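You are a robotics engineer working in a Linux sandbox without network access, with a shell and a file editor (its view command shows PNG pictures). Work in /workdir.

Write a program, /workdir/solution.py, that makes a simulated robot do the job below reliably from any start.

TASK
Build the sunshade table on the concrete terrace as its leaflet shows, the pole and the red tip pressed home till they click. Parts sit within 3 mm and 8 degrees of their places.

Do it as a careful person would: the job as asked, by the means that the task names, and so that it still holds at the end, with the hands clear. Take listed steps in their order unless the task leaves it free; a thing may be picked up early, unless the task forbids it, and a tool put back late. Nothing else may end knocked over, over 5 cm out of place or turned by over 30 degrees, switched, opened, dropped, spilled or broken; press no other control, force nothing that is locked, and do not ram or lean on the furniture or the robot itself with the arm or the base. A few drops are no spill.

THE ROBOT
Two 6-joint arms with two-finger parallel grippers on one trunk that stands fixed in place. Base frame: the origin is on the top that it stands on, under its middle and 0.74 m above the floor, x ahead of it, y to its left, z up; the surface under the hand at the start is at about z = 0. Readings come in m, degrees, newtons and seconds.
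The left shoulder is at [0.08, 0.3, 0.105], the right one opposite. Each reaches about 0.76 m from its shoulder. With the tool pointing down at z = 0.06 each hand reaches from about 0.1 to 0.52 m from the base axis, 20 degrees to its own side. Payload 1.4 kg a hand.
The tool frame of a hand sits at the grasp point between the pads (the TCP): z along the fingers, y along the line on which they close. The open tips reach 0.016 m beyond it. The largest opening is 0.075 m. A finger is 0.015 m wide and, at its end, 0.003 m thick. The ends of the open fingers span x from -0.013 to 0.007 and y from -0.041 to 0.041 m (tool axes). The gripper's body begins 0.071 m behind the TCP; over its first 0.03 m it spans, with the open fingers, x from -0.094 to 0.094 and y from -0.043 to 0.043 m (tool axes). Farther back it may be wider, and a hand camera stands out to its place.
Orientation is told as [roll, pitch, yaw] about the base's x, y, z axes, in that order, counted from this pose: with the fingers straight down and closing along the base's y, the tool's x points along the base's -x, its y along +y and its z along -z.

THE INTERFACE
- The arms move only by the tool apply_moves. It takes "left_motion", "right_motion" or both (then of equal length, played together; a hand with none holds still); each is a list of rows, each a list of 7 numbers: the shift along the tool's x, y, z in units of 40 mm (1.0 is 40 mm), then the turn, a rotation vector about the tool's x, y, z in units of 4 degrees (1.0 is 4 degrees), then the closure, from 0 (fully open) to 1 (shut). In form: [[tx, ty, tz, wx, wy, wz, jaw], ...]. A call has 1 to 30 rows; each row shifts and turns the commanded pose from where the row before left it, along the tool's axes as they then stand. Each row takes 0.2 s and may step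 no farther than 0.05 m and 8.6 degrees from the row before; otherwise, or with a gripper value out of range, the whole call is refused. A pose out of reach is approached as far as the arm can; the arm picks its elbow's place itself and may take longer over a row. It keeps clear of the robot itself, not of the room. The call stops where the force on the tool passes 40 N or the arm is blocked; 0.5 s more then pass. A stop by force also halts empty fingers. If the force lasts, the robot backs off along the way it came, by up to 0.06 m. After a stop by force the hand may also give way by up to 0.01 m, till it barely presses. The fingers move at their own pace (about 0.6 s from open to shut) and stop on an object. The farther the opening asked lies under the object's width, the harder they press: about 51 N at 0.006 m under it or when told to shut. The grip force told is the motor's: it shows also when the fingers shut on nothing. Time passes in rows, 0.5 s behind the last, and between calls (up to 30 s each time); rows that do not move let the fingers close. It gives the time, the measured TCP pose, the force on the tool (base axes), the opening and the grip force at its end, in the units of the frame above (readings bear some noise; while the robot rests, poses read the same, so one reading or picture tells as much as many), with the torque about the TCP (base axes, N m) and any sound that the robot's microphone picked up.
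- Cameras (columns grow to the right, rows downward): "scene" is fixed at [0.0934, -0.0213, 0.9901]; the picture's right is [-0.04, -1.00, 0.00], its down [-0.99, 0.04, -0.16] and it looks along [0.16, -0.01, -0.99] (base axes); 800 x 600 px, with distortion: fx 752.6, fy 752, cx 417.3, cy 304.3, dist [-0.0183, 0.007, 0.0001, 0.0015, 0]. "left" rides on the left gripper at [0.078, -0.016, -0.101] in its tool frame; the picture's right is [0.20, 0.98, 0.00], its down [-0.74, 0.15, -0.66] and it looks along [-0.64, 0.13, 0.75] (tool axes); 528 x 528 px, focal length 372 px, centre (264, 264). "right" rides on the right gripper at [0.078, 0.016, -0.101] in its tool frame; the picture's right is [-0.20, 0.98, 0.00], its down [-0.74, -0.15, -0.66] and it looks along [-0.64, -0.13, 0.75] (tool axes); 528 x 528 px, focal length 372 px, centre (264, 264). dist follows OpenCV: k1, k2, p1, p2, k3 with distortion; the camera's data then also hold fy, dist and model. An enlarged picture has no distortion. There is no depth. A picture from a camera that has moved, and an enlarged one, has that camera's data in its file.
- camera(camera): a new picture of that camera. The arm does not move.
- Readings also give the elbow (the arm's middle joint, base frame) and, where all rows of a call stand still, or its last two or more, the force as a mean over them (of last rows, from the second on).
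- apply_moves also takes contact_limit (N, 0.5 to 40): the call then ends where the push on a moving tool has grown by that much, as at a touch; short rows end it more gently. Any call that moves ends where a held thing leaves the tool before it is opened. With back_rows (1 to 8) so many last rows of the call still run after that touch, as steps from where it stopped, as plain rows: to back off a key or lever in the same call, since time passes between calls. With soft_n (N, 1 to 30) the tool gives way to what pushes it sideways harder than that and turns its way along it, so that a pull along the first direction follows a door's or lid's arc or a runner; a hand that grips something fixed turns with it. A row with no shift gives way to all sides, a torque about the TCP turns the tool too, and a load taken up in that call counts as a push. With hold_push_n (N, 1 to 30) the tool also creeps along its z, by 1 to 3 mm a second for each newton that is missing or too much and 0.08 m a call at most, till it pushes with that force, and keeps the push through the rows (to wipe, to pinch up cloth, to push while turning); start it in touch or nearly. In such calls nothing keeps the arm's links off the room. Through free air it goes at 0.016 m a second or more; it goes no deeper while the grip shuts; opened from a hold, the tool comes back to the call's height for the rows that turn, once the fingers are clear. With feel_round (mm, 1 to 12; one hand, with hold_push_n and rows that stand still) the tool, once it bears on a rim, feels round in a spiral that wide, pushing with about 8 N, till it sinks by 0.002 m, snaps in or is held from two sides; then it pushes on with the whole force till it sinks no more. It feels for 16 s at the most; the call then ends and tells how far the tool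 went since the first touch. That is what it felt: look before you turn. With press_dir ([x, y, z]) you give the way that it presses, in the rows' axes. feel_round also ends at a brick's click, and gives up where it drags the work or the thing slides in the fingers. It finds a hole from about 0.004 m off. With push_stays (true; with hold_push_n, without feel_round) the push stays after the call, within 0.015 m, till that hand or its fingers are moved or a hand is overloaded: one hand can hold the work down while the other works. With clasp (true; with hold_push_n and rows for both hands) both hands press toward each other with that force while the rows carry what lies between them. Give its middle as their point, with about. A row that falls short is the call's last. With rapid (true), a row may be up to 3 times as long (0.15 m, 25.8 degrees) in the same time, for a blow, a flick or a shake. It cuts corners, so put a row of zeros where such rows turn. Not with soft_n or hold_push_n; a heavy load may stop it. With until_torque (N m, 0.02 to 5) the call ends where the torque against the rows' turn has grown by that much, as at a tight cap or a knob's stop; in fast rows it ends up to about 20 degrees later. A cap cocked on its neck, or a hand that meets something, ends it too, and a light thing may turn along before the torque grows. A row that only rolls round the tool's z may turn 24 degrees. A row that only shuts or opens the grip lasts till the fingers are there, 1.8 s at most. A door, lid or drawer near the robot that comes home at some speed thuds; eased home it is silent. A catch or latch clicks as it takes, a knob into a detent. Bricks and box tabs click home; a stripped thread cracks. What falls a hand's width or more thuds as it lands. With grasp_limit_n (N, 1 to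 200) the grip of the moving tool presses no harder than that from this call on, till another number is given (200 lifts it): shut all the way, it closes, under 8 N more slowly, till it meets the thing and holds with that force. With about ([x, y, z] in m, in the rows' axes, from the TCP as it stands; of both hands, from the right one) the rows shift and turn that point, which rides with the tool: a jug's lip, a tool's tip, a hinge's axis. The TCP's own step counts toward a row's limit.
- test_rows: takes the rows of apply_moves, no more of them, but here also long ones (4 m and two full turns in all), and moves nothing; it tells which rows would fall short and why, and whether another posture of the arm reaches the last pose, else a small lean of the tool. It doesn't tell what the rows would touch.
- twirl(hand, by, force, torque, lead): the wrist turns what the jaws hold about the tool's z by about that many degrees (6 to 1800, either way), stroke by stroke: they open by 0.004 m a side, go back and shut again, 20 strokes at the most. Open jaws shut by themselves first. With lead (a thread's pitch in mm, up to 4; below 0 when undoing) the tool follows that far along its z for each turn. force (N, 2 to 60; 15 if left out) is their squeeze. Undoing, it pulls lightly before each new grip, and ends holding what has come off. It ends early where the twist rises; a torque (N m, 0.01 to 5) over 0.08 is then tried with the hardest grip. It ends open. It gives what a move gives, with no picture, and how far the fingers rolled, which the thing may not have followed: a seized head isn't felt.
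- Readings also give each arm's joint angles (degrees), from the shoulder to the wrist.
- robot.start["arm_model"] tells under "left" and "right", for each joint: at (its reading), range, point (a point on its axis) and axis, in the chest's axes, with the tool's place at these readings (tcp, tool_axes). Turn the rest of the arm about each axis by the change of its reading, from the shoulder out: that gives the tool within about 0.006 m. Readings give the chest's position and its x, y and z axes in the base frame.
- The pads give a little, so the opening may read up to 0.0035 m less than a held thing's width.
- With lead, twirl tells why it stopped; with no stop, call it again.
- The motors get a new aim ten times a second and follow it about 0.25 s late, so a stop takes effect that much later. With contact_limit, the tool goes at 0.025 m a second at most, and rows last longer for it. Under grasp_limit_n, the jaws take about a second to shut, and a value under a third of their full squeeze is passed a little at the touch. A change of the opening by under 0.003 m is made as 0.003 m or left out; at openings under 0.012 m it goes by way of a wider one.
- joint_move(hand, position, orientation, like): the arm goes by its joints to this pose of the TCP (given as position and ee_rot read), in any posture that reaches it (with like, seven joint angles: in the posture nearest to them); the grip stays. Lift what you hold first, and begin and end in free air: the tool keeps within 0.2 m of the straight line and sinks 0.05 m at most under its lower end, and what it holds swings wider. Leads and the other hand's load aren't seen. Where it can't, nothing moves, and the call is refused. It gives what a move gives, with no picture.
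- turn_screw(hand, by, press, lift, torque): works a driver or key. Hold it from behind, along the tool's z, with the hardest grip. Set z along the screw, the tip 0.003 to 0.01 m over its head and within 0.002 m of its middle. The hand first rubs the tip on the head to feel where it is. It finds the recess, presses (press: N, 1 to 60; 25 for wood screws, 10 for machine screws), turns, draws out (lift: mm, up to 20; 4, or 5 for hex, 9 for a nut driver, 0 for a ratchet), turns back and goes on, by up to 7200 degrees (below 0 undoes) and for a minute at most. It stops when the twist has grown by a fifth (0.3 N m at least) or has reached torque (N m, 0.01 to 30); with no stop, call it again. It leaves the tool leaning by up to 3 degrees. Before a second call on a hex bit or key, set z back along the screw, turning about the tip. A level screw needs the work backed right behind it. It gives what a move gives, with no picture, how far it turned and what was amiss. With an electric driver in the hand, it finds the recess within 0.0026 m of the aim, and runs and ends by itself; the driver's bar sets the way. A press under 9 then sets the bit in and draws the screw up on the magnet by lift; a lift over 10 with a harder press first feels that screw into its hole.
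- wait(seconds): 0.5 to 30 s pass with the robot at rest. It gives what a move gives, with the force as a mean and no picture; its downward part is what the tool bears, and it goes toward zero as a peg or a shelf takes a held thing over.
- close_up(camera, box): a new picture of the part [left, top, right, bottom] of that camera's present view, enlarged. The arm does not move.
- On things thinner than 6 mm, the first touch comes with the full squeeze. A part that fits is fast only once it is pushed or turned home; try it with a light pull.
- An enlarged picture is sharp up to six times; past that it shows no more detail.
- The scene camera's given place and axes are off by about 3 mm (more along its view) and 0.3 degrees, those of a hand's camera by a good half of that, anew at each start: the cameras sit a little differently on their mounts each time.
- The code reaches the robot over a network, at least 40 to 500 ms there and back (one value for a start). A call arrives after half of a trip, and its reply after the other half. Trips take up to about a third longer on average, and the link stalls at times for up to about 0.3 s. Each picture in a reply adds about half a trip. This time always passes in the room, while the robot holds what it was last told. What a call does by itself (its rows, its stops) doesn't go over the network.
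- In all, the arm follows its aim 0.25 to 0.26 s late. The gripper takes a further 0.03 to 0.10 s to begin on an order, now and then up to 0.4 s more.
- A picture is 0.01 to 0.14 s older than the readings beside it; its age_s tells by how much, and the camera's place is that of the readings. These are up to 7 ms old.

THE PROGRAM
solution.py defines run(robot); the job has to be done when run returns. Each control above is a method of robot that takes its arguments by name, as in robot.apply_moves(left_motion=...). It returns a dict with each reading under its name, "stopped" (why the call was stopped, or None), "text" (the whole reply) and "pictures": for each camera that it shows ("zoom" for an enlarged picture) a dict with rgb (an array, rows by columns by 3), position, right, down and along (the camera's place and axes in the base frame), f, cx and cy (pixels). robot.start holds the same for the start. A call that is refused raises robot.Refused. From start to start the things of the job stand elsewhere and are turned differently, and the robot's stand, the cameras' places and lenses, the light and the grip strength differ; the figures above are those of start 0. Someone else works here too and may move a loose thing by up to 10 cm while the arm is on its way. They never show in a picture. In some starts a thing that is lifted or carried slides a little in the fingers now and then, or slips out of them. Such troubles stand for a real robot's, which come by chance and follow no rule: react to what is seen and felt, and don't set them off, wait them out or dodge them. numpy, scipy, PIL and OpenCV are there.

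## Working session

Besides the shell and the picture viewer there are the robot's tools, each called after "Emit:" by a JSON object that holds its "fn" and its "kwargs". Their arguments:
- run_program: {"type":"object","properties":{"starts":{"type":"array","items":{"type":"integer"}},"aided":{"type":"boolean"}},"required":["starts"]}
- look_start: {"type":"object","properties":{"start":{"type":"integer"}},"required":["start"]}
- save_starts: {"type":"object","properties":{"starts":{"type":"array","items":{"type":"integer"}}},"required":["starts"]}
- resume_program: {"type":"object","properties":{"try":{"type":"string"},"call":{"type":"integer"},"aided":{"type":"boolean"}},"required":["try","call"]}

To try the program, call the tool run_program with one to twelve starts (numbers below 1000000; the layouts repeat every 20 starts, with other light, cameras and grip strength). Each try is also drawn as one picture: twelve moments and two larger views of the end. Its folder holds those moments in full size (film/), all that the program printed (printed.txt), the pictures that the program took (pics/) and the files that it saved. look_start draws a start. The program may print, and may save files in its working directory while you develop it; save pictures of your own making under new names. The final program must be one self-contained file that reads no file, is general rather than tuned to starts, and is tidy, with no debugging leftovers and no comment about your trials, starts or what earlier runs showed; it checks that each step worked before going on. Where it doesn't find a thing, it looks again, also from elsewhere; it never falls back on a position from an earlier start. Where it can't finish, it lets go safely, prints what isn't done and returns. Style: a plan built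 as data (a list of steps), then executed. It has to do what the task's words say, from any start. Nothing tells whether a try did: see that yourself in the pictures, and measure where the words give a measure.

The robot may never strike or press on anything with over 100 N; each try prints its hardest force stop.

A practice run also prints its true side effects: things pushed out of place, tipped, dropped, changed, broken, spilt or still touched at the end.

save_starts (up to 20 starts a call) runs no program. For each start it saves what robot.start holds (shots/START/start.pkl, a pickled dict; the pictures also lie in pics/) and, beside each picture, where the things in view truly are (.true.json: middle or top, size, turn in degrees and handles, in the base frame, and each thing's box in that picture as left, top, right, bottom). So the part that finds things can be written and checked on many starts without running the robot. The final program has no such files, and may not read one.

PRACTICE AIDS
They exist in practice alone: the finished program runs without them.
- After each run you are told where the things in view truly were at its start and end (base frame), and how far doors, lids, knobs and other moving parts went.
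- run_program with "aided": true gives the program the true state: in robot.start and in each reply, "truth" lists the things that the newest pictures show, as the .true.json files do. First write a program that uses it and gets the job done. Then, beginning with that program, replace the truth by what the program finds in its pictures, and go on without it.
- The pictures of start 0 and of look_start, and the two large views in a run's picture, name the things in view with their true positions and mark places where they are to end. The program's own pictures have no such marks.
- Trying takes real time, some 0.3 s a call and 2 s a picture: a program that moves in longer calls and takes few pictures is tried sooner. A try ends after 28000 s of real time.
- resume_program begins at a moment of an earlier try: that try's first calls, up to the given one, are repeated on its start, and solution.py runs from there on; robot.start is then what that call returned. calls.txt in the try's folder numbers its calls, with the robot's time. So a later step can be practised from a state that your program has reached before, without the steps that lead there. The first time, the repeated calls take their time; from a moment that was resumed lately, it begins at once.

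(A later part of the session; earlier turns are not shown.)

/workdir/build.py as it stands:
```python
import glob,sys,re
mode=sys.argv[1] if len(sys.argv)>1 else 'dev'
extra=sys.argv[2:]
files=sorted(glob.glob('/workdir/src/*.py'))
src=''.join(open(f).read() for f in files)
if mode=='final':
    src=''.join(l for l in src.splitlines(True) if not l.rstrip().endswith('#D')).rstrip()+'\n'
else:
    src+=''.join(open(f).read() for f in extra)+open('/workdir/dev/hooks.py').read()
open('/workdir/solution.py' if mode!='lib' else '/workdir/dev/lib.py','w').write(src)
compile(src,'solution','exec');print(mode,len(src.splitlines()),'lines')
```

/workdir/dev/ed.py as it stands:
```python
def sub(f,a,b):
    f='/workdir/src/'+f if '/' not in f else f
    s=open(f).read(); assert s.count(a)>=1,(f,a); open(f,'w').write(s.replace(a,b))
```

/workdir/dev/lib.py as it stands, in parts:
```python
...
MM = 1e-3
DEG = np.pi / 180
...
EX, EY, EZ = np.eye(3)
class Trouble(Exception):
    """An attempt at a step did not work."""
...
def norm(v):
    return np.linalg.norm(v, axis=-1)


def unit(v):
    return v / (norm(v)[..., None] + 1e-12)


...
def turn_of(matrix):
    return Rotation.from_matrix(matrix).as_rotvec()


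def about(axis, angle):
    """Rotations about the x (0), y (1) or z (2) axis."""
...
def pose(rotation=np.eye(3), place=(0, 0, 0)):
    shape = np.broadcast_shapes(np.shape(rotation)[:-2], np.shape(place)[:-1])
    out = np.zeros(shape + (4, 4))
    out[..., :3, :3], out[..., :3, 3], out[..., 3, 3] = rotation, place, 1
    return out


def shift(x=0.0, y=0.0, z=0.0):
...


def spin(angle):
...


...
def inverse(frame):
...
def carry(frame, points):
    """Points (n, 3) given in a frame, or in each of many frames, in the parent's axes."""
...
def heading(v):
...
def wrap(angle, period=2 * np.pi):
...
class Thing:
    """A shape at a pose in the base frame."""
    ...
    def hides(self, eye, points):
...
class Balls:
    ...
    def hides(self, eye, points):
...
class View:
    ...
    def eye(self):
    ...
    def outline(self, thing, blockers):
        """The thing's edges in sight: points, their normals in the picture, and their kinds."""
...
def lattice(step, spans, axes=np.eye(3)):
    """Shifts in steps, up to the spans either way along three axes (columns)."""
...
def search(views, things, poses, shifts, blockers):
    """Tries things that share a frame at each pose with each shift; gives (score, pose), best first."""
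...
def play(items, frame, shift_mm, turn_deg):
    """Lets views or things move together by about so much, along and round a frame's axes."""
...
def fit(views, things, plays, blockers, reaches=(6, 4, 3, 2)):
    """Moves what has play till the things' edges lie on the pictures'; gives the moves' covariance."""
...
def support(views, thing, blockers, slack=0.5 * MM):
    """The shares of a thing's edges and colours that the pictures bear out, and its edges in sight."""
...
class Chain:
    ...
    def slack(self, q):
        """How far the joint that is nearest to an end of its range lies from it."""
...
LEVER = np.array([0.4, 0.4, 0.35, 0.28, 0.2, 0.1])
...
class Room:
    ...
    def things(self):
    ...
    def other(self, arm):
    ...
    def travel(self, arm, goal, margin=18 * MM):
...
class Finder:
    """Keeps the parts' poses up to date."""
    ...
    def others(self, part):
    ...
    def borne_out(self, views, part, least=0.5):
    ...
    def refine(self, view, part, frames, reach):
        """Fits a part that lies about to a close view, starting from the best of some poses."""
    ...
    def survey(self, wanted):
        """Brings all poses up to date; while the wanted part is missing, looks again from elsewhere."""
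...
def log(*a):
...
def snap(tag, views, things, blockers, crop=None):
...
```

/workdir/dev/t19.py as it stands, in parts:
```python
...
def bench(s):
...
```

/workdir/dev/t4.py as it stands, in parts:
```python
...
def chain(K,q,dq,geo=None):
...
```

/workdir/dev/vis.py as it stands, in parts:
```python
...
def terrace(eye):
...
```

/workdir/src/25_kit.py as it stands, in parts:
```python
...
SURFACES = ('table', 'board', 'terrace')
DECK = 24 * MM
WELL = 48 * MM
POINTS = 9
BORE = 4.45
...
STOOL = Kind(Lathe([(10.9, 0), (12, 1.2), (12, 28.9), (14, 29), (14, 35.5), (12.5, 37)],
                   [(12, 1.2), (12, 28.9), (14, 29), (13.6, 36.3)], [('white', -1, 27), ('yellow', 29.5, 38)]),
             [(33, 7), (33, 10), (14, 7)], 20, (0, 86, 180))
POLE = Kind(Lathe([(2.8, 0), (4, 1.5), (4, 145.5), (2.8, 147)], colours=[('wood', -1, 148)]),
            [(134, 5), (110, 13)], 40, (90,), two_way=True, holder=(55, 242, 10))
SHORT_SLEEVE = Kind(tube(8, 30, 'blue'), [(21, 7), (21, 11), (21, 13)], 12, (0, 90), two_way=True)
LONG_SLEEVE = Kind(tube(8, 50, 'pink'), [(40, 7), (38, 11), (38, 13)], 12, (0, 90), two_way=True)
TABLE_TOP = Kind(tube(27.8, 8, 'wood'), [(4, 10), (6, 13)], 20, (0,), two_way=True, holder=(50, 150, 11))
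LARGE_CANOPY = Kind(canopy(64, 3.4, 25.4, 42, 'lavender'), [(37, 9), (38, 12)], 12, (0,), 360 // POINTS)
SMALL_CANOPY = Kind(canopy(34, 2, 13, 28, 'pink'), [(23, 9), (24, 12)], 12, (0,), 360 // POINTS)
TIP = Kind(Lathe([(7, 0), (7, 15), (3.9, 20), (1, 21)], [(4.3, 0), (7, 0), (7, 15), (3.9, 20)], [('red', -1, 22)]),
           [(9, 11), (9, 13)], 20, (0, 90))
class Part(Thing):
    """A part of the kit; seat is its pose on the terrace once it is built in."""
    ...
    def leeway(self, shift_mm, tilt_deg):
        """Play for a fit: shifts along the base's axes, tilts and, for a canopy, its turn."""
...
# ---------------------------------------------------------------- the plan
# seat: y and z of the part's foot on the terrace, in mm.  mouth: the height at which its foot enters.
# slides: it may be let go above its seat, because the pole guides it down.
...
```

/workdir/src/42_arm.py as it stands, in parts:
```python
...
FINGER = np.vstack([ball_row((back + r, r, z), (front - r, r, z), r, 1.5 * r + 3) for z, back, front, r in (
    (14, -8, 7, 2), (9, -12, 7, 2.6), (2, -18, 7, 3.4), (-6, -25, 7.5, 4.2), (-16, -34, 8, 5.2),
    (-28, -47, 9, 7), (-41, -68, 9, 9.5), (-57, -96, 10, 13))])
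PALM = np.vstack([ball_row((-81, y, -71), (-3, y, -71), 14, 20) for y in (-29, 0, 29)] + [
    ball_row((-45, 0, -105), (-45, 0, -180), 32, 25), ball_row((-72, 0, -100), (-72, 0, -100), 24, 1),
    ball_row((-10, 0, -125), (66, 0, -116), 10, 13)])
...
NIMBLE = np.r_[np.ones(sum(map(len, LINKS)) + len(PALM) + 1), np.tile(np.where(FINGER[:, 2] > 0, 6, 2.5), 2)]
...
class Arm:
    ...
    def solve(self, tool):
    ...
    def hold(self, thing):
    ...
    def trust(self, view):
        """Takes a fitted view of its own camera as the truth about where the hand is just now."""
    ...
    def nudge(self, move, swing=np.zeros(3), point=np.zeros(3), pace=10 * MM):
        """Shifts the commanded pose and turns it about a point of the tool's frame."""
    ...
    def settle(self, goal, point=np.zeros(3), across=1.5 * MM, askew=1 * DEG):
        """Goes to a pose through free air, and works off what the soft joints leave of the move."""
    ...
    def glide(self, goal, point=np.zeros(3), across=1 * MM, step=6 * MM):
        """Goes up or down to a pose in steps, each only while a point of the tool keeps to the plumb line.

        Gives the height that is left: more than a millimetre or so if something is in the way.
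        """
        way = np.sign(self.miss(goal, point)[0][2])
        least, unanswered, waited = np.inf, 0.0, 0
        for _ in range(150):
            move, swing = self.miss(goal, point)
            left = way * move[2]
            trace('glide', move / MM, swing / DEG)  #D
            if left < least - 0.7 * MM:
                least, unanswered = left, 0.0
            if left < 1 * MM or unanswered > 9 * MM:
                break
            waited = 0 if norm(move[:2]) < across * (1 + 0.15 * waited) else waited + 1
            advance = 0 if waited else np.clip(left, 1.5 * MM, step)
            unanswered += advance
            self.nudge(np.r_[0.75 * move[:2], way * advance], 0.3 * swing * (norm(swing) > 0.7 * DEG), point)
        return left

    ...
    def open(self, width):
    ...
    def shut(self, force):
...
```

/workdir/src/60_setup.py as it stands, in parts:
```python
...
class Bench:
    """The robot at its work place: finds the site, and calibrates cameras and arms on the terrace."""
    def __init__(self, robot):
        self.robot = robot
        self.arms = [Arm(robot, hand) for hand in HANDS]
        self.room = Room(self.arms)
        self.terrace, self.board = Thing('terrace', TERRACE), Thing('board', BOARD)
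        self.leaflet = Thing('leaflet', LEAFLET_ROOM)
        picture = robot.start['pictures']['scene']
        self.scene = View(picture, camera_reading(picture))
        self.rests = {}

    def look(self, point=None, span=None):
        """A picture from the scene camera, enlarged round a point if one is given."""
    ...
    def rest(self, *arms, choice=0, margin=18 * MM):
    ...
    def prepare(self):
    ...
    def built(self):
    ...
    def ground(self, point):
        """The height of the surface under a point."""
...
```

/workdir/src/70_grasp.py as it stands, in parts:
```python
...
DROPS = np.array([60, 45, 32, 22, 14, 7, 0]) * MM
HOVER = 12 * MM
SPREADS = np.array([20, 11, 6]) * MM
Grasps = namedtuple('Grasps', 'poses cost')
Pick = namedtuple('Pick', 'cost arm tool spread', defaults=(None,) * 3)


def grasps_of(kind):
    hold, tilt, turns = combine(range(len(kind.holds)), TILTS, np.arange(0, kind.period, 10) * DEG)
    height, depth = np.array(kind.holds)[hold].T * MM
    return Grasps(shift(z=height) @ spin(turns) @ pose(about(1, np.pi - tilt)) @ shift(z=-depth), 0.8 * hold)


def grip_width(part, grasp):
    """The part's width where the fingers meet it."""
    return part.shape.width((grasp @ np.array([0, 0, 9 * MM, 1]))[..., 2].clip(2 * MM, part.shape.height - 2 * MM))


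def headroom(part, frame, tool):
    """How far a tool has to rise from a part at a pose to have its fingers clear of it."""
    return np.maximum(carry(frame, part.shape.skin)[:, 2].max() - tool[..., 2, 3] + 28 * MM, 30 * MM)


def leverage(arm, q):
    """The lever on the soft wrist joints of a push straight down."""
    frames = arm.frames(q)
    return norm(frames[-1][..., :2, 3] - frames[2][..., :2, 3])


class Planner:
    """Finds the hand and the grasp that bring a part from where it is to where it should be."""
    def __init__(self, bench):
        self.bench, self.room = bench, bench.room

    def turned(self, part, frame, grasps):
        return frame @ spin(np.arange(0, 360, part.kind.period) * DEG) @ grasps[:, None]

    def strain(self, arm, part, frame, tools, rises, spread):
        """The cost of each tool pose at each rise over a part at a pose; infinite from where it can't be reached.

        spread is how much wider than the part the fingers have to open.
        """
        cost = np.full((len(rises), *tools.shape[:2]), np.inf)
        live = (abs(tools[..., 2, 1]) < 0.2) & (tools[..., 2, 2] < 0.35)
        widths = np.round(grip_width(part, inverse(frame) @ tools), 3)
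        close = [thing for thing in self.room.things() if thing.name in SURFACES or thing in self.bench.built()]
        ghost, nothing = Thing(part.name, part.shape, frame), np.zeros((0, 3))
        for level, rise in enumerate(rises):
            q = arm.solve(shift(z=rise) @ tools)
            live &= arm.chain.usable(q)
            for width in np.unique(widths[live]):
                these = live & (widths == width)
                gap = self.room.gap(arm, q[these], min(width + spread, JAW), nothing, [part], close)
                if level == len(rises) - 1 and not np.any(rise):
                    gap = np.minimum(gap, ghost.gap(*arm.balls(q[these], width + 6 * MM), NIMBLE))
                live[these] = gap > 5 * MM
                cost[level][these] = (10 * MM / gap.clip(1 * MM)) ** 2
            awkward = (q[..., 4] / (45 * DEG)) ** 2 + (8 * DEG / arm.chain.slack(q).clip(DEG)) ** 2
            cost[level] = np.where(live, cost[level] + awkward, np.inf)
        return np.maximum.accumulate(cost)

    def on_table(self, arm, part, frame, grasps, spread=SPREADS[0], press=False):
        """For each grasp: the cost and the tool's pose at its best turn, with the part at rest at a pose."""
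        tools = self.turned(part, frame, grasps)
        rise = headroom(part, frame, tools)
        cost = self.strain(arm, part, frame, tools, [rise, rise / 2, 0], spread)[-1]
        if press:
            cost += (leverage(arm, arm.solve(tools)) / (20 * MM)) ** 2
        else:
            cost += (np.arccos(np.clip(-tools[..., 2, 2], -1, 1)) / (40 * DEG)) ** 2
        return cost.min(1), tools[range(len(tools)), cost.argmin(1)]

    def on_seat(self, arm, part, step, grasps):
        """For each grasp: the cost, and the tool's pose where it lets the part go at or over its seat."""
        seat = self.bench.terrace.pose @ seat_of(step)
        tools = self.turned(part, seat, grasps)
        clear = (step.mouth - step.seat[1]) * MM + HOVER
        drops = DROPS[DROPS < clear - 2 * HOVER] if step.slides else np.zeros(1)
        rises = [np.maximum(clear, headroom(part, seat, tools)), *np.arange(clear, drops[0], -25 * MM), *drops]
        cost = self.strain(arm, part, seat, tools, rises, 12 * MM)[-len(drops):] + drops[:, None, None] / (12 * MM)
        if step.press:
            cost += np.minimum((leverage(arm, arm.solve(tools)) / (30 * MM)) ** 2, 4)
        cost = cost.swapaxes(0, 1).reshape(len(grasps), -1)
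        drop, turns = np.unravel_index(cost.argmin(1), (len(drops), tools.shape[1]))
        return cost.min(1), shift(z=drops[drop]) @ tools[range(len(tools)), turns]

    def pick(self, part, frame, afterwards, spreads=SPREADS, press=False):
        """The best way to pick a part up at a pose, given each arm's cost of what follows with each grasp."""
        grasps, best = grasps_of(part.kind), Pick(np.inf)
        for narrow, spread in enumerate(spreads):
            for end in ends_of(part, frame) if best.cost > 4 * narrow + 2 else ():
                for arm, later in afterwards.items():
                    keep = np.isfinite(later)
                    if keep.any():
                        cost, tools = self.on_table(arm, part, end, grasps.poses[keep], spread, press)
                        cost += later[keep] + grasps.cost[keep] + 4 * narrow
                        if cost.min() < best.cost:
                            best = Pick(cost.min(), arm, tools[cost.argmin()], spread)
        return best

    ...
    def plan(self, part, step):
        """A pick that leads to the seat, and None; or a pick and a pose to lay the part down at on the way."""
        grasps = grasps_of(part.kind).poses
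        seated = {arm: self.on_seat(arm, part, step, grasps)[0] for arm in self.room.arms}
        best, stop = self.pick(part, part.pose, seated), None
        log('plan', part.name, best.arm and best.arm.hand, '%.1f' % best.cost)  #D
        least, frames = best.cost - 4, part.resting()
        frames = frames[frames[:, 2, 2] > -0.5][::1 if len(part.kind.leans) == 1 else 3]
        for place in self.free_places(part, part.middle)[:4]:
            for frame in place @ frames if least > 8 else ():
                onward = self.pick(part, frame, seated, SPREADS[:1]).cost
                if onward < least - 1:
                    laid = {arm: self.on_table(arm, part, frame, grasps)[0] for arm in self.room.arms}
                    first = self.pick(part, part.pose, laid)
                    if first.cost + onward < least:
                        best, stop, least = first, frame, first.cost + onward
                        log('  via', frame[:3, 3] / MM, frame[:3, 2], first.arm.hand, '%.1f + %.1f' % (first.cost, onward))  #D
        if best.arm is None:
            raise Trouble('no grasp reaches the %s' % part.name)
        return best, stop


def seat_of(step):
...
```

```bash
cd /workdir && python3 - <<'E'
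import sys;sys.path.insert(0,'dev')
from ed import sub
s=open('src/25_kit.py').read()
a=s.index("# seat: y and z")
s=s[:a]+'''# seat: y and z of the part's foot on the terrace, in mm.  mouth: the foot's height when the fit begins.
# on_pole: it goes over the pole, not into the terrace.  press: it has to be pressed till it clicks.

Step = namedtuple('Step', 'name kind seat mouth on_pole press', defaults=(False, False))

PLAN = [
    Step('left stool', STOOL, (48, 12), 24),
    Step('right stool', STOOL, (-48, 12), 24),
    Step('bamboo pole', POLE, (0, 10), 24, press=True),
    Step('short blue sleeve', SHORT_SLEEVE, (0, 24), 157, on_pole=True),
    Step('round table top', TABLE_TOP, (0, 54), 157, on_pole=True),
    Step('long pink sleeve', LONG_SLEEVE, (0, 62), 157, on_pole=True),
    Step('large canopy', LARGE_CANOPY, (0, 90), 135, on_pole=True),
    Step('small canopy', SMALL_CANOPY, (0, 121), 146, on_pole=True),
    Step('red tip', TIP, (0, 149), 157, on_pole=True, press=True),
]
'''
s=s.replace("WELL = 48 * MM\n","POLE_TOP = 157 * MM\nWELL = 48 * MM\n")
open('src/25_kit.py','w').write(s)

s=open('src/70_grasp.py').read()
s=s.replace('''                if level == len(rises) - 1 and not np.any(rise):
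                    gap = np.minimum(gap, ghost.gap(*arm.balls(q[these], width + 6 * MM), NIMBLE))
''','').replace("        ghost, nothing = Thing(part.name, part.shape, frame), np.zeros((0, 3))\n","").replace("JAW), nothing, [part]","JAW), np.zeros((0, 3)), [part]")
s=s.replace('''    return Grasps(shift(z=height) @ spin(turns) @ pose(about(1, np.pi - tilt)) @ shift(z=-depth), 0.8 * hold)
''','''    poses = shift(z=height) @ spin(turns) @ pose(about(1, np.pi - tilt)) @ shift(z=-depth)
    body, gaps = Thing('part', kind.shape, np.eye(4)), []
    for grasp in poses:
        finger = FINGER + [0, grip_width(kind.shape, grasp) / 2 + 2.5 * MM, 0, 0]
        balls = np.vstack([PALM, finger, finger * [1, -1, 1, 1]])
        gaps.append(body.gap(carry(grasp, balls[:, :3])[None], balls[:, 3], NIMBLE[-len(balls):])[0])
    keep = np.array(gaps) > 5 * MM
    return Grasps(poses[keep], 0.8 * hold[keep] + (8 * MM / np.array(gaps)[keep]) ** 2)
''').replace("def grasps_of(kind):\n",'def grasps_of(kind):\n    """All grasps at which only the pads meet the part."""\n')
s=s.replace('''def grip_width(part, grasp):
    """The part's width where the fingers meet it."""
    return part.shape.width((grasp @ np.array([0, 0, 9 * MM, 1]))[..., 2].clip(2 * MM, part.shape.height - 2 * MM))''','''def grip_width(shape, grasp):
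    """A shape's width where the fingers meet it."""
    return shape.width((grasp @ np.array([0, 0, 9 * MM, 1]))[..., 2].clip(2 * MM, shape.height - 2 * MM))''').replace("grip_width(part, inverse","grip_width(part.shape, inverse")
a=s.index("def headroom(");b=s.index("def leverage(")
s=s[:a]+s[b:]
s=s.replace("    def turned(self",'''    def headroom(self, part, frame, tool):
        """How far a tool has to rise to have its fingers clear of a part at a pose, and the part off the pole."""
        rise = np.maximum(carry(frame, part.shape.skin)[:, 2].max() - tool[..., 2, 3] + 28 * MM, 30 * MM)
        threaded = part.kind is not POLE and norm((frame - self.bench.terrace.pose)[:2, 3]) < 6 * MM
        return np.maximum(rise, POLE_TOP + HOVER - frame[2, 3]) if threaded else rise

    def turned(self''')
s=s.replace("rise = headroom(part, frame, tools)","rise = self.headroom(part, frame, tools)")
s=s.replace('''        clear = (step.mouth - step.seat[1]) * MM + HOVER
        drops = DROPS[DROPS < clear - 2 * HOVER] if step.slides else np.zeros(1)
        rises = [np.maximum(clear, headroom(part, seat, tools)), *np.arange(clear, drops[0], -25 * MM), *drops]''','''        travel = (step.mouth - step.seat[1]) * MM
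        drops = DROPS[DROPS < travel - 10 * MM] if step.on_pole and not step.press else np.zeros(1)
        rises = [self.headroom(part, seat, tools), *np.arange(travel, drops[0], -25 * MM), *drops]''')
s=s.replace("'cost arm tool spread', defaults=(None,) * 3","'cost arm part_pose tool spread', defaults=(None,) * 4").replace("Pick(cost.min(), arm, tools","Pick(cost.min(), arm, end, tools")
s=s.replace("def grasps_of(kind):","def grasps_of(kind):")
s=s.replace("        self.bench, self.room = bench, bench.room\n","        self.bench, self.room = bench, bench.room\n        self.grasps = {part: grasps_of(part.kind) for part in self.room.parts}\n")
s=s.replace("grasps, best = grasps_of(part.kind), Pick","grasps, best = self.grasps[part], Pick").replace("grasps = grasps_of(part.kind).poses","grasps = self.grasps[part].poses")
open('src/70_grasp.py','w').write(s)

sub('42_arm.py',"            if left < 1 * MM or unanswered > 9 * MM:\n                break\n","            if left < 1 * MM:\n                break\n            if unanswered > 9 * MM:\n                self.nudge(-0.8 * way * unanswered * EZ)\n                break\n")
sub('60_setup.py',"        self.rests = {}\n","        self.rests = {}\n        self.room.parts = [Part(step.name, step.kind) for step in PLAN]\n")
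E
cat > src/75_sight.py <<'E'


# ---------------------------------------------------------------- looking closely

def plane_lattice(view, step, reach):
    return lattice(step, (reach, reach, 0), view.pose[:3, :3])


class Gauge:
    """Measures parts with the hands' cameras: in the fingers, and against their seats."""

    def __init__(self, bench, finder):
        self.bench, self.room, self.finder = bench, bench.room, finder

    def before_grip(self, arm, part):
        """Fits a part that lies under the open hand; tells whether it is still about where it was."""
        view = arm.look(part.middle, part.size + 45 * MM)
        centre = pose(place=part.middle)
        swings = np.arange(-12, 13, 3) * DEG if part.pose[2, 2] < 0.7 or part.kind.period > 10 else np.zeros(1)
        self.finder.refine(view, part, centre @ spin(swings) @ inverse(centre) @ part.pose, 10 * MM)
        snap('before ' + part.name, [view], [part], self.room.blockers(), (part.middle, 0.5 * part.size + 0.015))  #D
        log('  relook', (part.middle - centre[:3, 3]) / MM)  #D
        return self.finder.borne_out([view], part, 0.45)

    def in_fingers(self, arm):
        """Fits the held part in its hand's picture, and gives that view."""
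        part = arm.held
        view, blockers = arm.look(part.middle, part.size + 50 * MM), self.finder.others(part)
        pads = arm.tool @ shift(z=9 * MM)
        before = arm.in_hand  #D
        for swing, step in (3 * DEG, 1 * MM), (8 * DEG, 2 * MM):
            frames = pads @ pose(about(1, np.arange(-8, 9) * swing)) @ inverse(pads) @ arm.tool @ arm.in_hand
            part.pose = search([view], [part], frames, lattice(step, (9 * step, step, 9 * step), pads[:3, :3]), blockers)[0][1]
            fit([view], [part], [play([part], pads, (3, 1, 3), (1, 4, 1)), *part.leeway(0, 0)], self.room.blockers())
            snap('held ' + part.name, [view], [part], self.room.blockers(), (part.middle, 0.5 * part.size + 0.015))  #D
            if self.finder.borne_out([view], part, 0.45):
                arm.hold(part)
                d = inverse(shift(z=9 * MM)) @ arm.in_hand @ inverse(before) @ shift(z=9 * MM)  #D
                log('  in hand', d[:3, 3] / MM, turn_of(d[:3, :3]) / DEG, 'width %.1f' % (arm.width / MM))  #D
                return view
        part.pose = arm.tool @ arm.in_hand
        raise Trouble('the %s is not seen in the fingers' % part.name)

    def landmark(self, step):
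        """What a step's part is lined up with."""
        return next(part for part in self.bench.built() if part.kind is POLE) if step.on_pole else self.bench.terrace

    def register(self, view, landmark, riders=()):
        """Shifts a view, and things that ride with its camera, till it shows a landmark in its place."""
        blockers = self.finder.others(landmark)
        if len(view.outline(landmark, blockers + [landmark])[0]) < 30:
            return False
        found = search([view], [landmark], [landmark.pose], plane_lattice(view, 0.5 * MM, 6 * MM), blockers)[0][1]
        for item in view, *riders:
            item.pose = landmark.pose @ inverse(found) @ item.pose
        return True

    def outlooks(self, arm, point, subjects, partner=None):
        """Postures in which the arm's camera sees things round a point from the side: angles, bearings, merits."""
        q, cameras = self.room.outlooks(arm, point, (0.15, 0.28), 20 * MM, partner, count=4000)
        rays = cameras[:, :3, 3] - point
        rise = unit(rays)[:, 2]
        merit = np.clip(1.25 - 1.3 * abs(rise - (0.2 if point[2] > 0.1 else 0.45)), 0, 1) * (1.2 - norm(rays))
        for thing in subjects:
            marks = carry(thing.pose, thing.shape.fixed_edges[:, :3] if thing.name in SURFACES else thing.shape.skin)
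            marks = marks[np.argsort(norm(marks - point))[:max(100, len(marks) // 3)]]
            marks = marks[::1 + len(marks) // 25]
            blockers = [b for b in self.room.things() if b is not thing and b.gap(point[None, None], 0, limit=1) < 0.2]
            for i in np.flatnonzero(merit > 0.3):
                hidden = [b.hides(cameras[i, :3, 3], marks) for b in blockers + [self.room.other(arm).body()]]
                merit[i] *= np.sqrt(1 - np.any(hidden, 0).mean())
        return q, heading(rays), merit * (merit > 0.3)

    def line_up(self, arm, step, path):
        """Measures the held part against its seat from two sides; path is what the arm will pass through."""
        part, helper, landmark = arm.held, self.room.other(arm), self.landmark(step)
        mouth = carry(self.bench.terrace.pose, np.array([[0, step.seat[0] * MM, POLE_TOP if step.on_pole else DECK]]))[0]
        centre, span = mouth + 15 * MM * EZ, max(2 * part.shape.radius + 40 * MM, 90 * MM if step.on_pole else 130 * MM)
        own = self.in_fingers(arm)
        views, good = [own], []
        if self.register(own, landmark, [part]):
            arm.trust(own)
        q, bearings, merit = self.outlooks(helper, mouth, [part, landmark], path)
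        for _ in range(4):
            taken = [heading(view.eye - mouth) for view in good or views[:self.shows(own, landmark)]]
            if not merit.any():
                break
            sides = abs(np.sin(bearings[:, None] - (np.array(taken) if taken else bearings))) * (1 if taken else merit)
            best = np.argmax(merit * (0.05 + np.minimum(sides.max(1), 0.9)))
            self.room.travel(helper, q[best])
            merit = merit * np.where(abs(wrap(bearings - bearings[best])) < 8 * DEG, 0.5, 1)
            views.append(helper.look(centre, span))
            self.register(views[-1], landmark)
            part.pose = search(views[-1:], [part], [part.pose], plane_lattice(views[-1], 0.5 * MM, 6 * MM),
                               self.finder.others(part))[0][1]
            own.pose = part.pose @ inverse(arm.in_hand) @ arm.mount
            pivot = pose(place=mouth)
            plays = [play([part], part.pose, 1, 1.5), play([own, part], pivot, 3, 0.4)]
            plays += [play([view], pivot, 2, 0.3) for view in views[1:]]
            fit(views, [part, landmark], plays, self.room.blockers())
            arm.trust(own)
            arm.hold(part)
            helper.trust(views[-1])
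            good = [view for view in views if self.shows(view, landmark) and self.shows(view, part)]
            ways = np.array([heading(view.eye - mouth) for view in good])
            snap('line ' + part.name, views, [part, landmark], self.room.blockers(), (centre, span / 2))  #D
            log('  line up', (part.pose[:3, 3] - mouth) / MM, 'tilt', part.pose[:2, 2] / DEG, 'drift', (arm.drift @ pivot - pivot)[:3, 3] / MM, 'ways', ways / DEG, [[round(100 * support([v], t, self.room.blockers())[0]) for t in (part, landmark)] for v in views])  #D
            if len(good) > 1 and abs(np.sin(ways[:, None] - ways)).max() > 0.6:
                return
        raise Trouble('the %s and its seat are not seen from two sides' % part.name)

    def shows(self, view, thing):
        edges, _, seen = support([view], thing, self.room.blockers())
        return bool(edges > 0.45 and edges * seen > 20)

    def measure(self, arm, part, step, rises):
        """Fits a part near its present pose in one picture; gives its pose in its seat's frame, or None."""
        landmark = self.landmark(step)
        low = carry(part.pose, np.array([[0, 0, min(part.shape.height / 2, 30 * MM)]]))[0]
        view = arm.look(low, max(2 * part.shape.radius + 40 * MM, 130 * MM))
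        marks = [landmark] + [p for p in self.bench.built() if p not in (part, landmark) and step.on_pole]
        self.register(view, landmark if low[2] > 0.08 else self.bench.terrace)
        swings = np.arange(-20, 20, 2.5) * DEG if part.kind.period > 10 else np.zeros(1)
        aside = unit(np.cross(view.eye - low, EZ))
        shifts = lattice(0.6 * MM, (4 * MM, 0, rises), np.c_[aside, np.cross(EZ, aside), EZ])
        part.pose = search([view], [part], part.pose @ spin(swings), shifts, self.finder.others(part))[0][1]
        fit([view], [part, self.bench.terrace, *marks[not step.on_pole:]],
            [*part.leeway((0.7, 0.7, 3), 1.5), play([view], pose(place=low), 1.5, 0.3)], self.room.blockers())
        snap('measure ' + part.name, [view], [part, *marks], self.room.blockers(), (low, 0.065))  #D
        off = inverse(self.bench.terrace.pose @ seat_of(step)) @ part.pose
        log('  measured', off[:3, 3] / MM, 'tilt', off[:2, 2] / DEG, 'turn %.1f' % (wrap(heading(off[:, 0]), part.kind.period * DEG) / DEG))  #D
        return off if self.finder.borne_out([view], part, 0.45) else None

    def inspect(self, part, step):
        """Looks at a part that was let go at its seat, from up to three sides; gives what measure gives."""
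        guess, point = part.pose, carry(part.pose, np.array([[0, 0, min(part.shape.height / 2, 30 * MM)]]))[0]
        sides = [(merit, arm, q, bearing) for arm in self.room.arms
                 for q, bearing, merit in zip(*self.outlooks(arm, point, [part]))]
        for _ in range(3):
            sides = [side for side in sides if side[0] and self.room.gap(side[1], side[2][None])[0] > 18 * MM]
            if sides:
                _, arm, q, bearing = max(sides, key=lambda side: side[0] - 0.3 * norm((side[2] - side[1].q) * LEVER))
                self.room.travel(arm, q)
                off = self.measure(arm, part, step, 15 * MM)
                if off is not None:
                    return off
                part.pose, sides = guess, [side for side in sides if abs(wrap(side[3] - bearing)) > 25 * DEG]
        return None
E
cat > src/80_build.py <<'E'


# ---------------------------------------------------------------- building

class Builder:
    """Carries out the steps of the plan."""

    def __init__(self, robot):
        self.bench = Bench(robot)
        self.room, self.finder, self.planner = self.bench.room, Finder(self.bench), Planner(self.bench)
        self.gauge = Gauge(self.bench, self.finder)
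        self.pressed = set()

    def holder(self):
        return next((arm for arm in self.room.arms if arm.held), None)

    def clear_off(self, arm):
        """Rises straight up till the hand and what it holds are clear of everything."""
        tools = shift(z=np.arange(0, 170, 6) * MM) @ arm.tool
        q = arm.solve(tools)
        reachable = np.logical_and.accumulate(arm.chain.slack(q) > 1 * DEG)
        best = np.argmax(np.minimum(self.room.gap(arm, q), 12 * MM) * reachable)
        if best:
            point = arm.in_hand[:3, 3] if arm.held else np.zeros(3)
            arm.glide(tools[best], point, (1.2 if arm.held else 2.5) * MM, (10 if arm.held else 25) * MM)

    def grip(self, part, pick):
        """Takes hold of a part, after a last look at it."""
        arm, part.pose = pick.arm, pick.part_pose
        grasp = inverse(part.pose) @ pick.tool
        width, rise = grip_width(part.shape, grasp), self.planner.headroom(part, part.pose, pick.tool)
        self.bench.rest(self.room.other(arm))
        arm.open(width + max(pick.spread, SPREADS[0]))
        self.room.travel(arm, arm.solve(shift(z=rise) @ pick.tool))
        if not self.gauge.before_grip(arm, part):
            part.pose = None
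            raise Trouble('the %s is no longer where it was' % part.name)
        if pick.spread < SPREADS[0]:
            arm.open(width + pick.spread)
        goal = part.pose @ grasp
        lowest = (carry(goal, FINGER[:, :3])[:, 2] - FINGER[:, 3]).min() - self.bench.ground(part.middle)
        goal = shift(z=max(0, 0.8 * MM - lowest)) @ goal
        across = min(1.5 * MM, pick.spread / 6)
        arm.settle(shift(z=arm.tool[2, 3] - goal[2, 3]) @ goal, across=across)
        left = arm.glide(goal, across=across, step=12 * MM)
        if left > 4 * MM:
            raise Trouble('the hand does not get down to the %s' % part.name)
        arm.shut(part.kind.squeeze)
        log('  gripped', arm.hand, 'width %.1f of %.1f' % (arm.width / MM, width / MM), 'left %.1f' % (left / MM))  #D
        if not width - 4.5 * MM < arm.width < width + 3 * MM:
            arm.open(width + pick.spread)
            raise Trouble('the fingers did not close on the %s' % part.name)
        part.pose = pose(place=-arm.tool[:3, 1] * (inverse(arm.tool) @ part.pose @ shift(z=grasp[2, 3]))[1, 3]) @ part.pose
        arm.hold(part)

    def let_go(self, arm, frame):
        """Opens the fingers a little and draws back; the part is then expected at a pose."""
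        part = arm.held
        arm.open(arm.width + 13 * MM)
        part.pose = frame
        self.clear_off(arm)

    def lay_down(self, arm, frames):
        """Puts the held part down at the best of some poses."""
        part, grasp = arm.held, inverse(arm.in_hand)[None]
        cost, tool = min((self.planner.on_table(arm, part, frame, grasp, SPREADS[1]) for frame in frames),
                         key=lambda option: option[0][0], default=([np.inf], None))
        if not np.isfinite(cost[0]):
            raise Trouble('there is no room to put the %s down' % part.name)
        frame = tool[0] @ arm.in_hand
        self.room.travel(arm, arm.solve(shift(z=30 * MM) @ tool[0]))
        self.gauge.in_fingers(arm)
        arm.settle(shift(z=20 * MM) @ frame @ inverse(arm.in_hand))
        arm.glide(shift(z=-1 * MM) @ frame @ inverse(arm.in_hand), across=2 * MM, step=5 * MM)
        self.let_go(arm, frame)

    def fetch(self, part, step):
        """Picks a part up so that it can be built in; lays it down another way first if need be."""
        for _ in range(3):
            self.finder.survey(part)
            pick, stop = self.planner.plan(part, step)
            self.grip(part, pick)
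            self.clear_off(pick.arm)
            self.gauge.in_fingers(pick.arm)
            if stop is None:
                return
            self.lay_down(pick.arm, [stop])
        raise Trouble('the %s does not come to lie as it should' % part.name)

    def insert(self, arm, step):
        """Lines the held part up with its seat and lowers it."""
        part, helper = arm.held, self.room.other(arm)
        cost, tools = self.planner.on_seat(arm, part, step, inverse(arm.in_hand)[None])
        if not np.isfinite(cost[0]):
            raise Trouble('the %s sits badly in the fingers' % part.name)
        frame = tools[0] @ arm.in_hand
        hover = (POLE_TOP if step.on_pole else DECK) + HOVER

        def tool_for(height):
            return shift(z=height - frame[2, 3]) @ frame @ inverse(arm.in_hand)

        self.bench.rest(helper)
        self.room.travel(arm, arm.solve(tool_for(hover)))
        arm.settle(tool_for(hover), arm.in_hand[:3, 3])
        heights = hover + 25 * MM, hover, (hover + frame[2, 3]) / 2, frame[2, 3]
        self.gauge.line_up(arm, step, [arm.solve(tool_for(height)) for height in heights])
        entry = (arm.in_hand @ shift(z=hover - HOVER - step.mouth * MM))[:3, 3]
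        arm.settle(tool_for(hover), entry, 1 * MM, 0.7 * DEG)
        arm.glide(tool_for(step.mouth * MM + 5 * MM), entry, 1 * MM, 5 * MM)
        left = arm.glide(tool_for(max(step.mouth * MM - 7 * MM, frame[2, 3])), entry, 0.6 * MM, 2 * MM)
        off = self.gauge.measure(helper, part, step, 10 * MM)
        part.pose = arm.tool @ arm.in_hand
        log('  entered, left %.1f' % (left / MM))  #D
        depth = (step.mouth - step.seat[1]) * MM - (np.inf if off is None else off[2, 3])
        if depth < 2.5 * MM or norm(off[:2, 3]) > 2 * MM:
            raise Trouble('the %s has not found its way in' % part.name)
        left = arm.glide(tool_for(frame[2, 3]), entry, 0.8 * MM, 6 * MM)
        log('  lowered, left %.1f' % (left / MM), 'drop %.0f' % (frame[2, 3] / MM - step.seat[1]), 'lever %.0f' % (leverage(arm, arm.q) / MM))  #D
        if step.press and leverage(arm, arm.q) < 70 * MM:
            self.press(arm)
        self.let_go(arm, shift(z=step.seat[1] * MM - frame[2, 3]) @ frame)

    def press(self, arm):
        arm.shut(200)
        if arm.press(40):
            self.pressed.add(arm.held)

    def press_from_above(self, part):
        """Takes a part that stands loose in its seat with the hand that can push best, and presses it."""
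        self.bench.rest()
        anyhow = {arm: np.zeros(len(self.planner.grasps[part].poses)) for arm in self.room.arms}
        pick = self.planner.pick(part, part.pose, anyhow, press=True)
        if pick.arm is None:
            raise Trouble('no hand reaches the %s from above' % part.name)
        self.grip(part, pick)
        log('  lever %.0f' % (leverage(pick.arm, pick.arm.q) / MM))  #D
        self.press(pick.arm)
        self.let_go(pick.arm, part.pose)

    def attempt(self, part, step):
        if not self.holder():
            self.fetch(part, step)
        self.insert(self.holder(), step)
        off = self.gauge.inspect(part, step)
        if step.press and off is not None and part not in self.pressed:
            self.press_from_above(part)
            off = self.gauge.inspect(part, step)
        if off is None:
            part.pose = None
            raise Trouble('the %s is not seen at its seat' % part.name)
        part.seat = seat_of(step)
        part.pose = self.bench.terrace.pose @ part.seat

    def recover(self):
        """Gets both hands into free air after a trouble."""
        for arm in self.room.arms:
            if arm.held and arm.width < grip_width(arm.held.shape, inverse(arm.in_hand)) - 5.5 * MM:
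                arm.held.pose = None
                arm.open(20 * MM)
            self.clear_off(arm)

    def achieve(self, part, step):
        for _ in range(4):
            try:
                log('=====', step.name)  #D
                return self.attempt(part, step)
            except Trouble as trouble:
                print('%s: %s' % (step.name, trouble))
                log('TROUBLE', trouble)  #D
                self.recover()
        raise Trouble('the %s is not in its place' % step.name)


def run(robot):
    builder = Builder(robot)
    try:
        builder.bench.prepare()
        for part, step in zip(builder.room.parts, PLAN):
            builder.achieve(part, step)
        builder.bench.rest()
    except Trouble as trouble:
        print('Not done:', trouble)
E
python3 build.py dev
```

```text
dev 1823 lines
```

Emit:
{"fn": "run_program", "kwargs": {"starts": [4], "aided": true}}

```text
start 4: the program ran to its end; ended at 910 s after 492 calls; force stops 0; side effects: sleeve short is still touched; picture: runs/017_start4/film.png
truly, at the start (base frame, m): toy stool middle [0.225, -0.227, 0.025], turned -17.0 degrees; toy stool middle [0.372, -0.315, 0.025], turned -78.0 degrees; short paper sleeve middle [0.231, -0.1, 0.021], turned 56.0 degrees; round table top middle [0.38, 0.12, 0.015], turned -90.0 degrees; long paper sleeve middle [0.339, 0.216, 0.031], turned 65.0 degrees; large canopy middle [0.38, -0.197, 0.027], turned -90.0 degrees; small canopy middle [0.231, -0.329, 0.018], turned 83.0 degrees; bamboo pole middle [0.385, 0.212, 0.084], turned 90.0 degrees; sunshade tip middle [0.343, 0.309, 0.007], turned -107.0 degrees; concrete terrace middle [0.33, -0.03, 0.015], turned -90.0 degrees; tower staircase middle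 [0.275, -0.55, 0.035], turned -90.0 degrees; sunshade work board middle [0.34, -0.03, 0.012], turned -90.0 degrees; water chute middle [0.438, -0.617, 0.048], turned -90.0 degrees; wooden parts holder middle [0.41, -0.625, 0.044], turned -90.0 degrees; beaded lane line middle [0.375, -0.625, 0.023], turned -90.0 degrees; sunshade table leaflet middle [0.583, -0.002, 0.133], turned -92.0 degrees
truly, at the end (base frame, m): toy stool middle [0.33, -0.077, 0.029], turned -36.0 degrees; toy stool middle [0.329, 0.019, 0.029], turned -28.0 degrees; short paper sleeve middle [0.331, -0.026, 0.193], turned 78.0 degrees; round table top middle [0.38, 0.12, 0.015], turned -90.0 degrees; long paper sleeve middle [0.339, 0.216, 0.031], turned 65.0 degrees; large canopy middle [0.38, -0.197, 0.027], turned -90.0 degrees; small canopy middle [0.231, -0.329, 0.018], turned 83.0 degrees; bamboo pole middle [0.329, -0.029, 0.084], turned 12.0 degrees; sunshade tip middle [0.343, 0.309, 0.007], turned -107.0 degrees; concrete terrace middle [0.329, -0.029, 0.015], turned -90.0 degrees; sunshade work board middle [0.34, -0.03, 0.012], turned -90.0 degrees; sunshade table leaflet middle [0.583, -0.002, 0.133], turned -92.0 degrees
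bamboo pole: the bamboo pole has not found its way in
short blue sleeve: the short blue sleeve and its seat are not seen from two sides
short blue sleeve: the short blue sleeve and its seat are not seen from two sides
short blue sleeve: the short blue sleeve and its seat are not seen from two sides
short blue sleeve: the short blue sleeve and its seat are not seen from two sides
Not done: the short blue sleeve is not in its place
```

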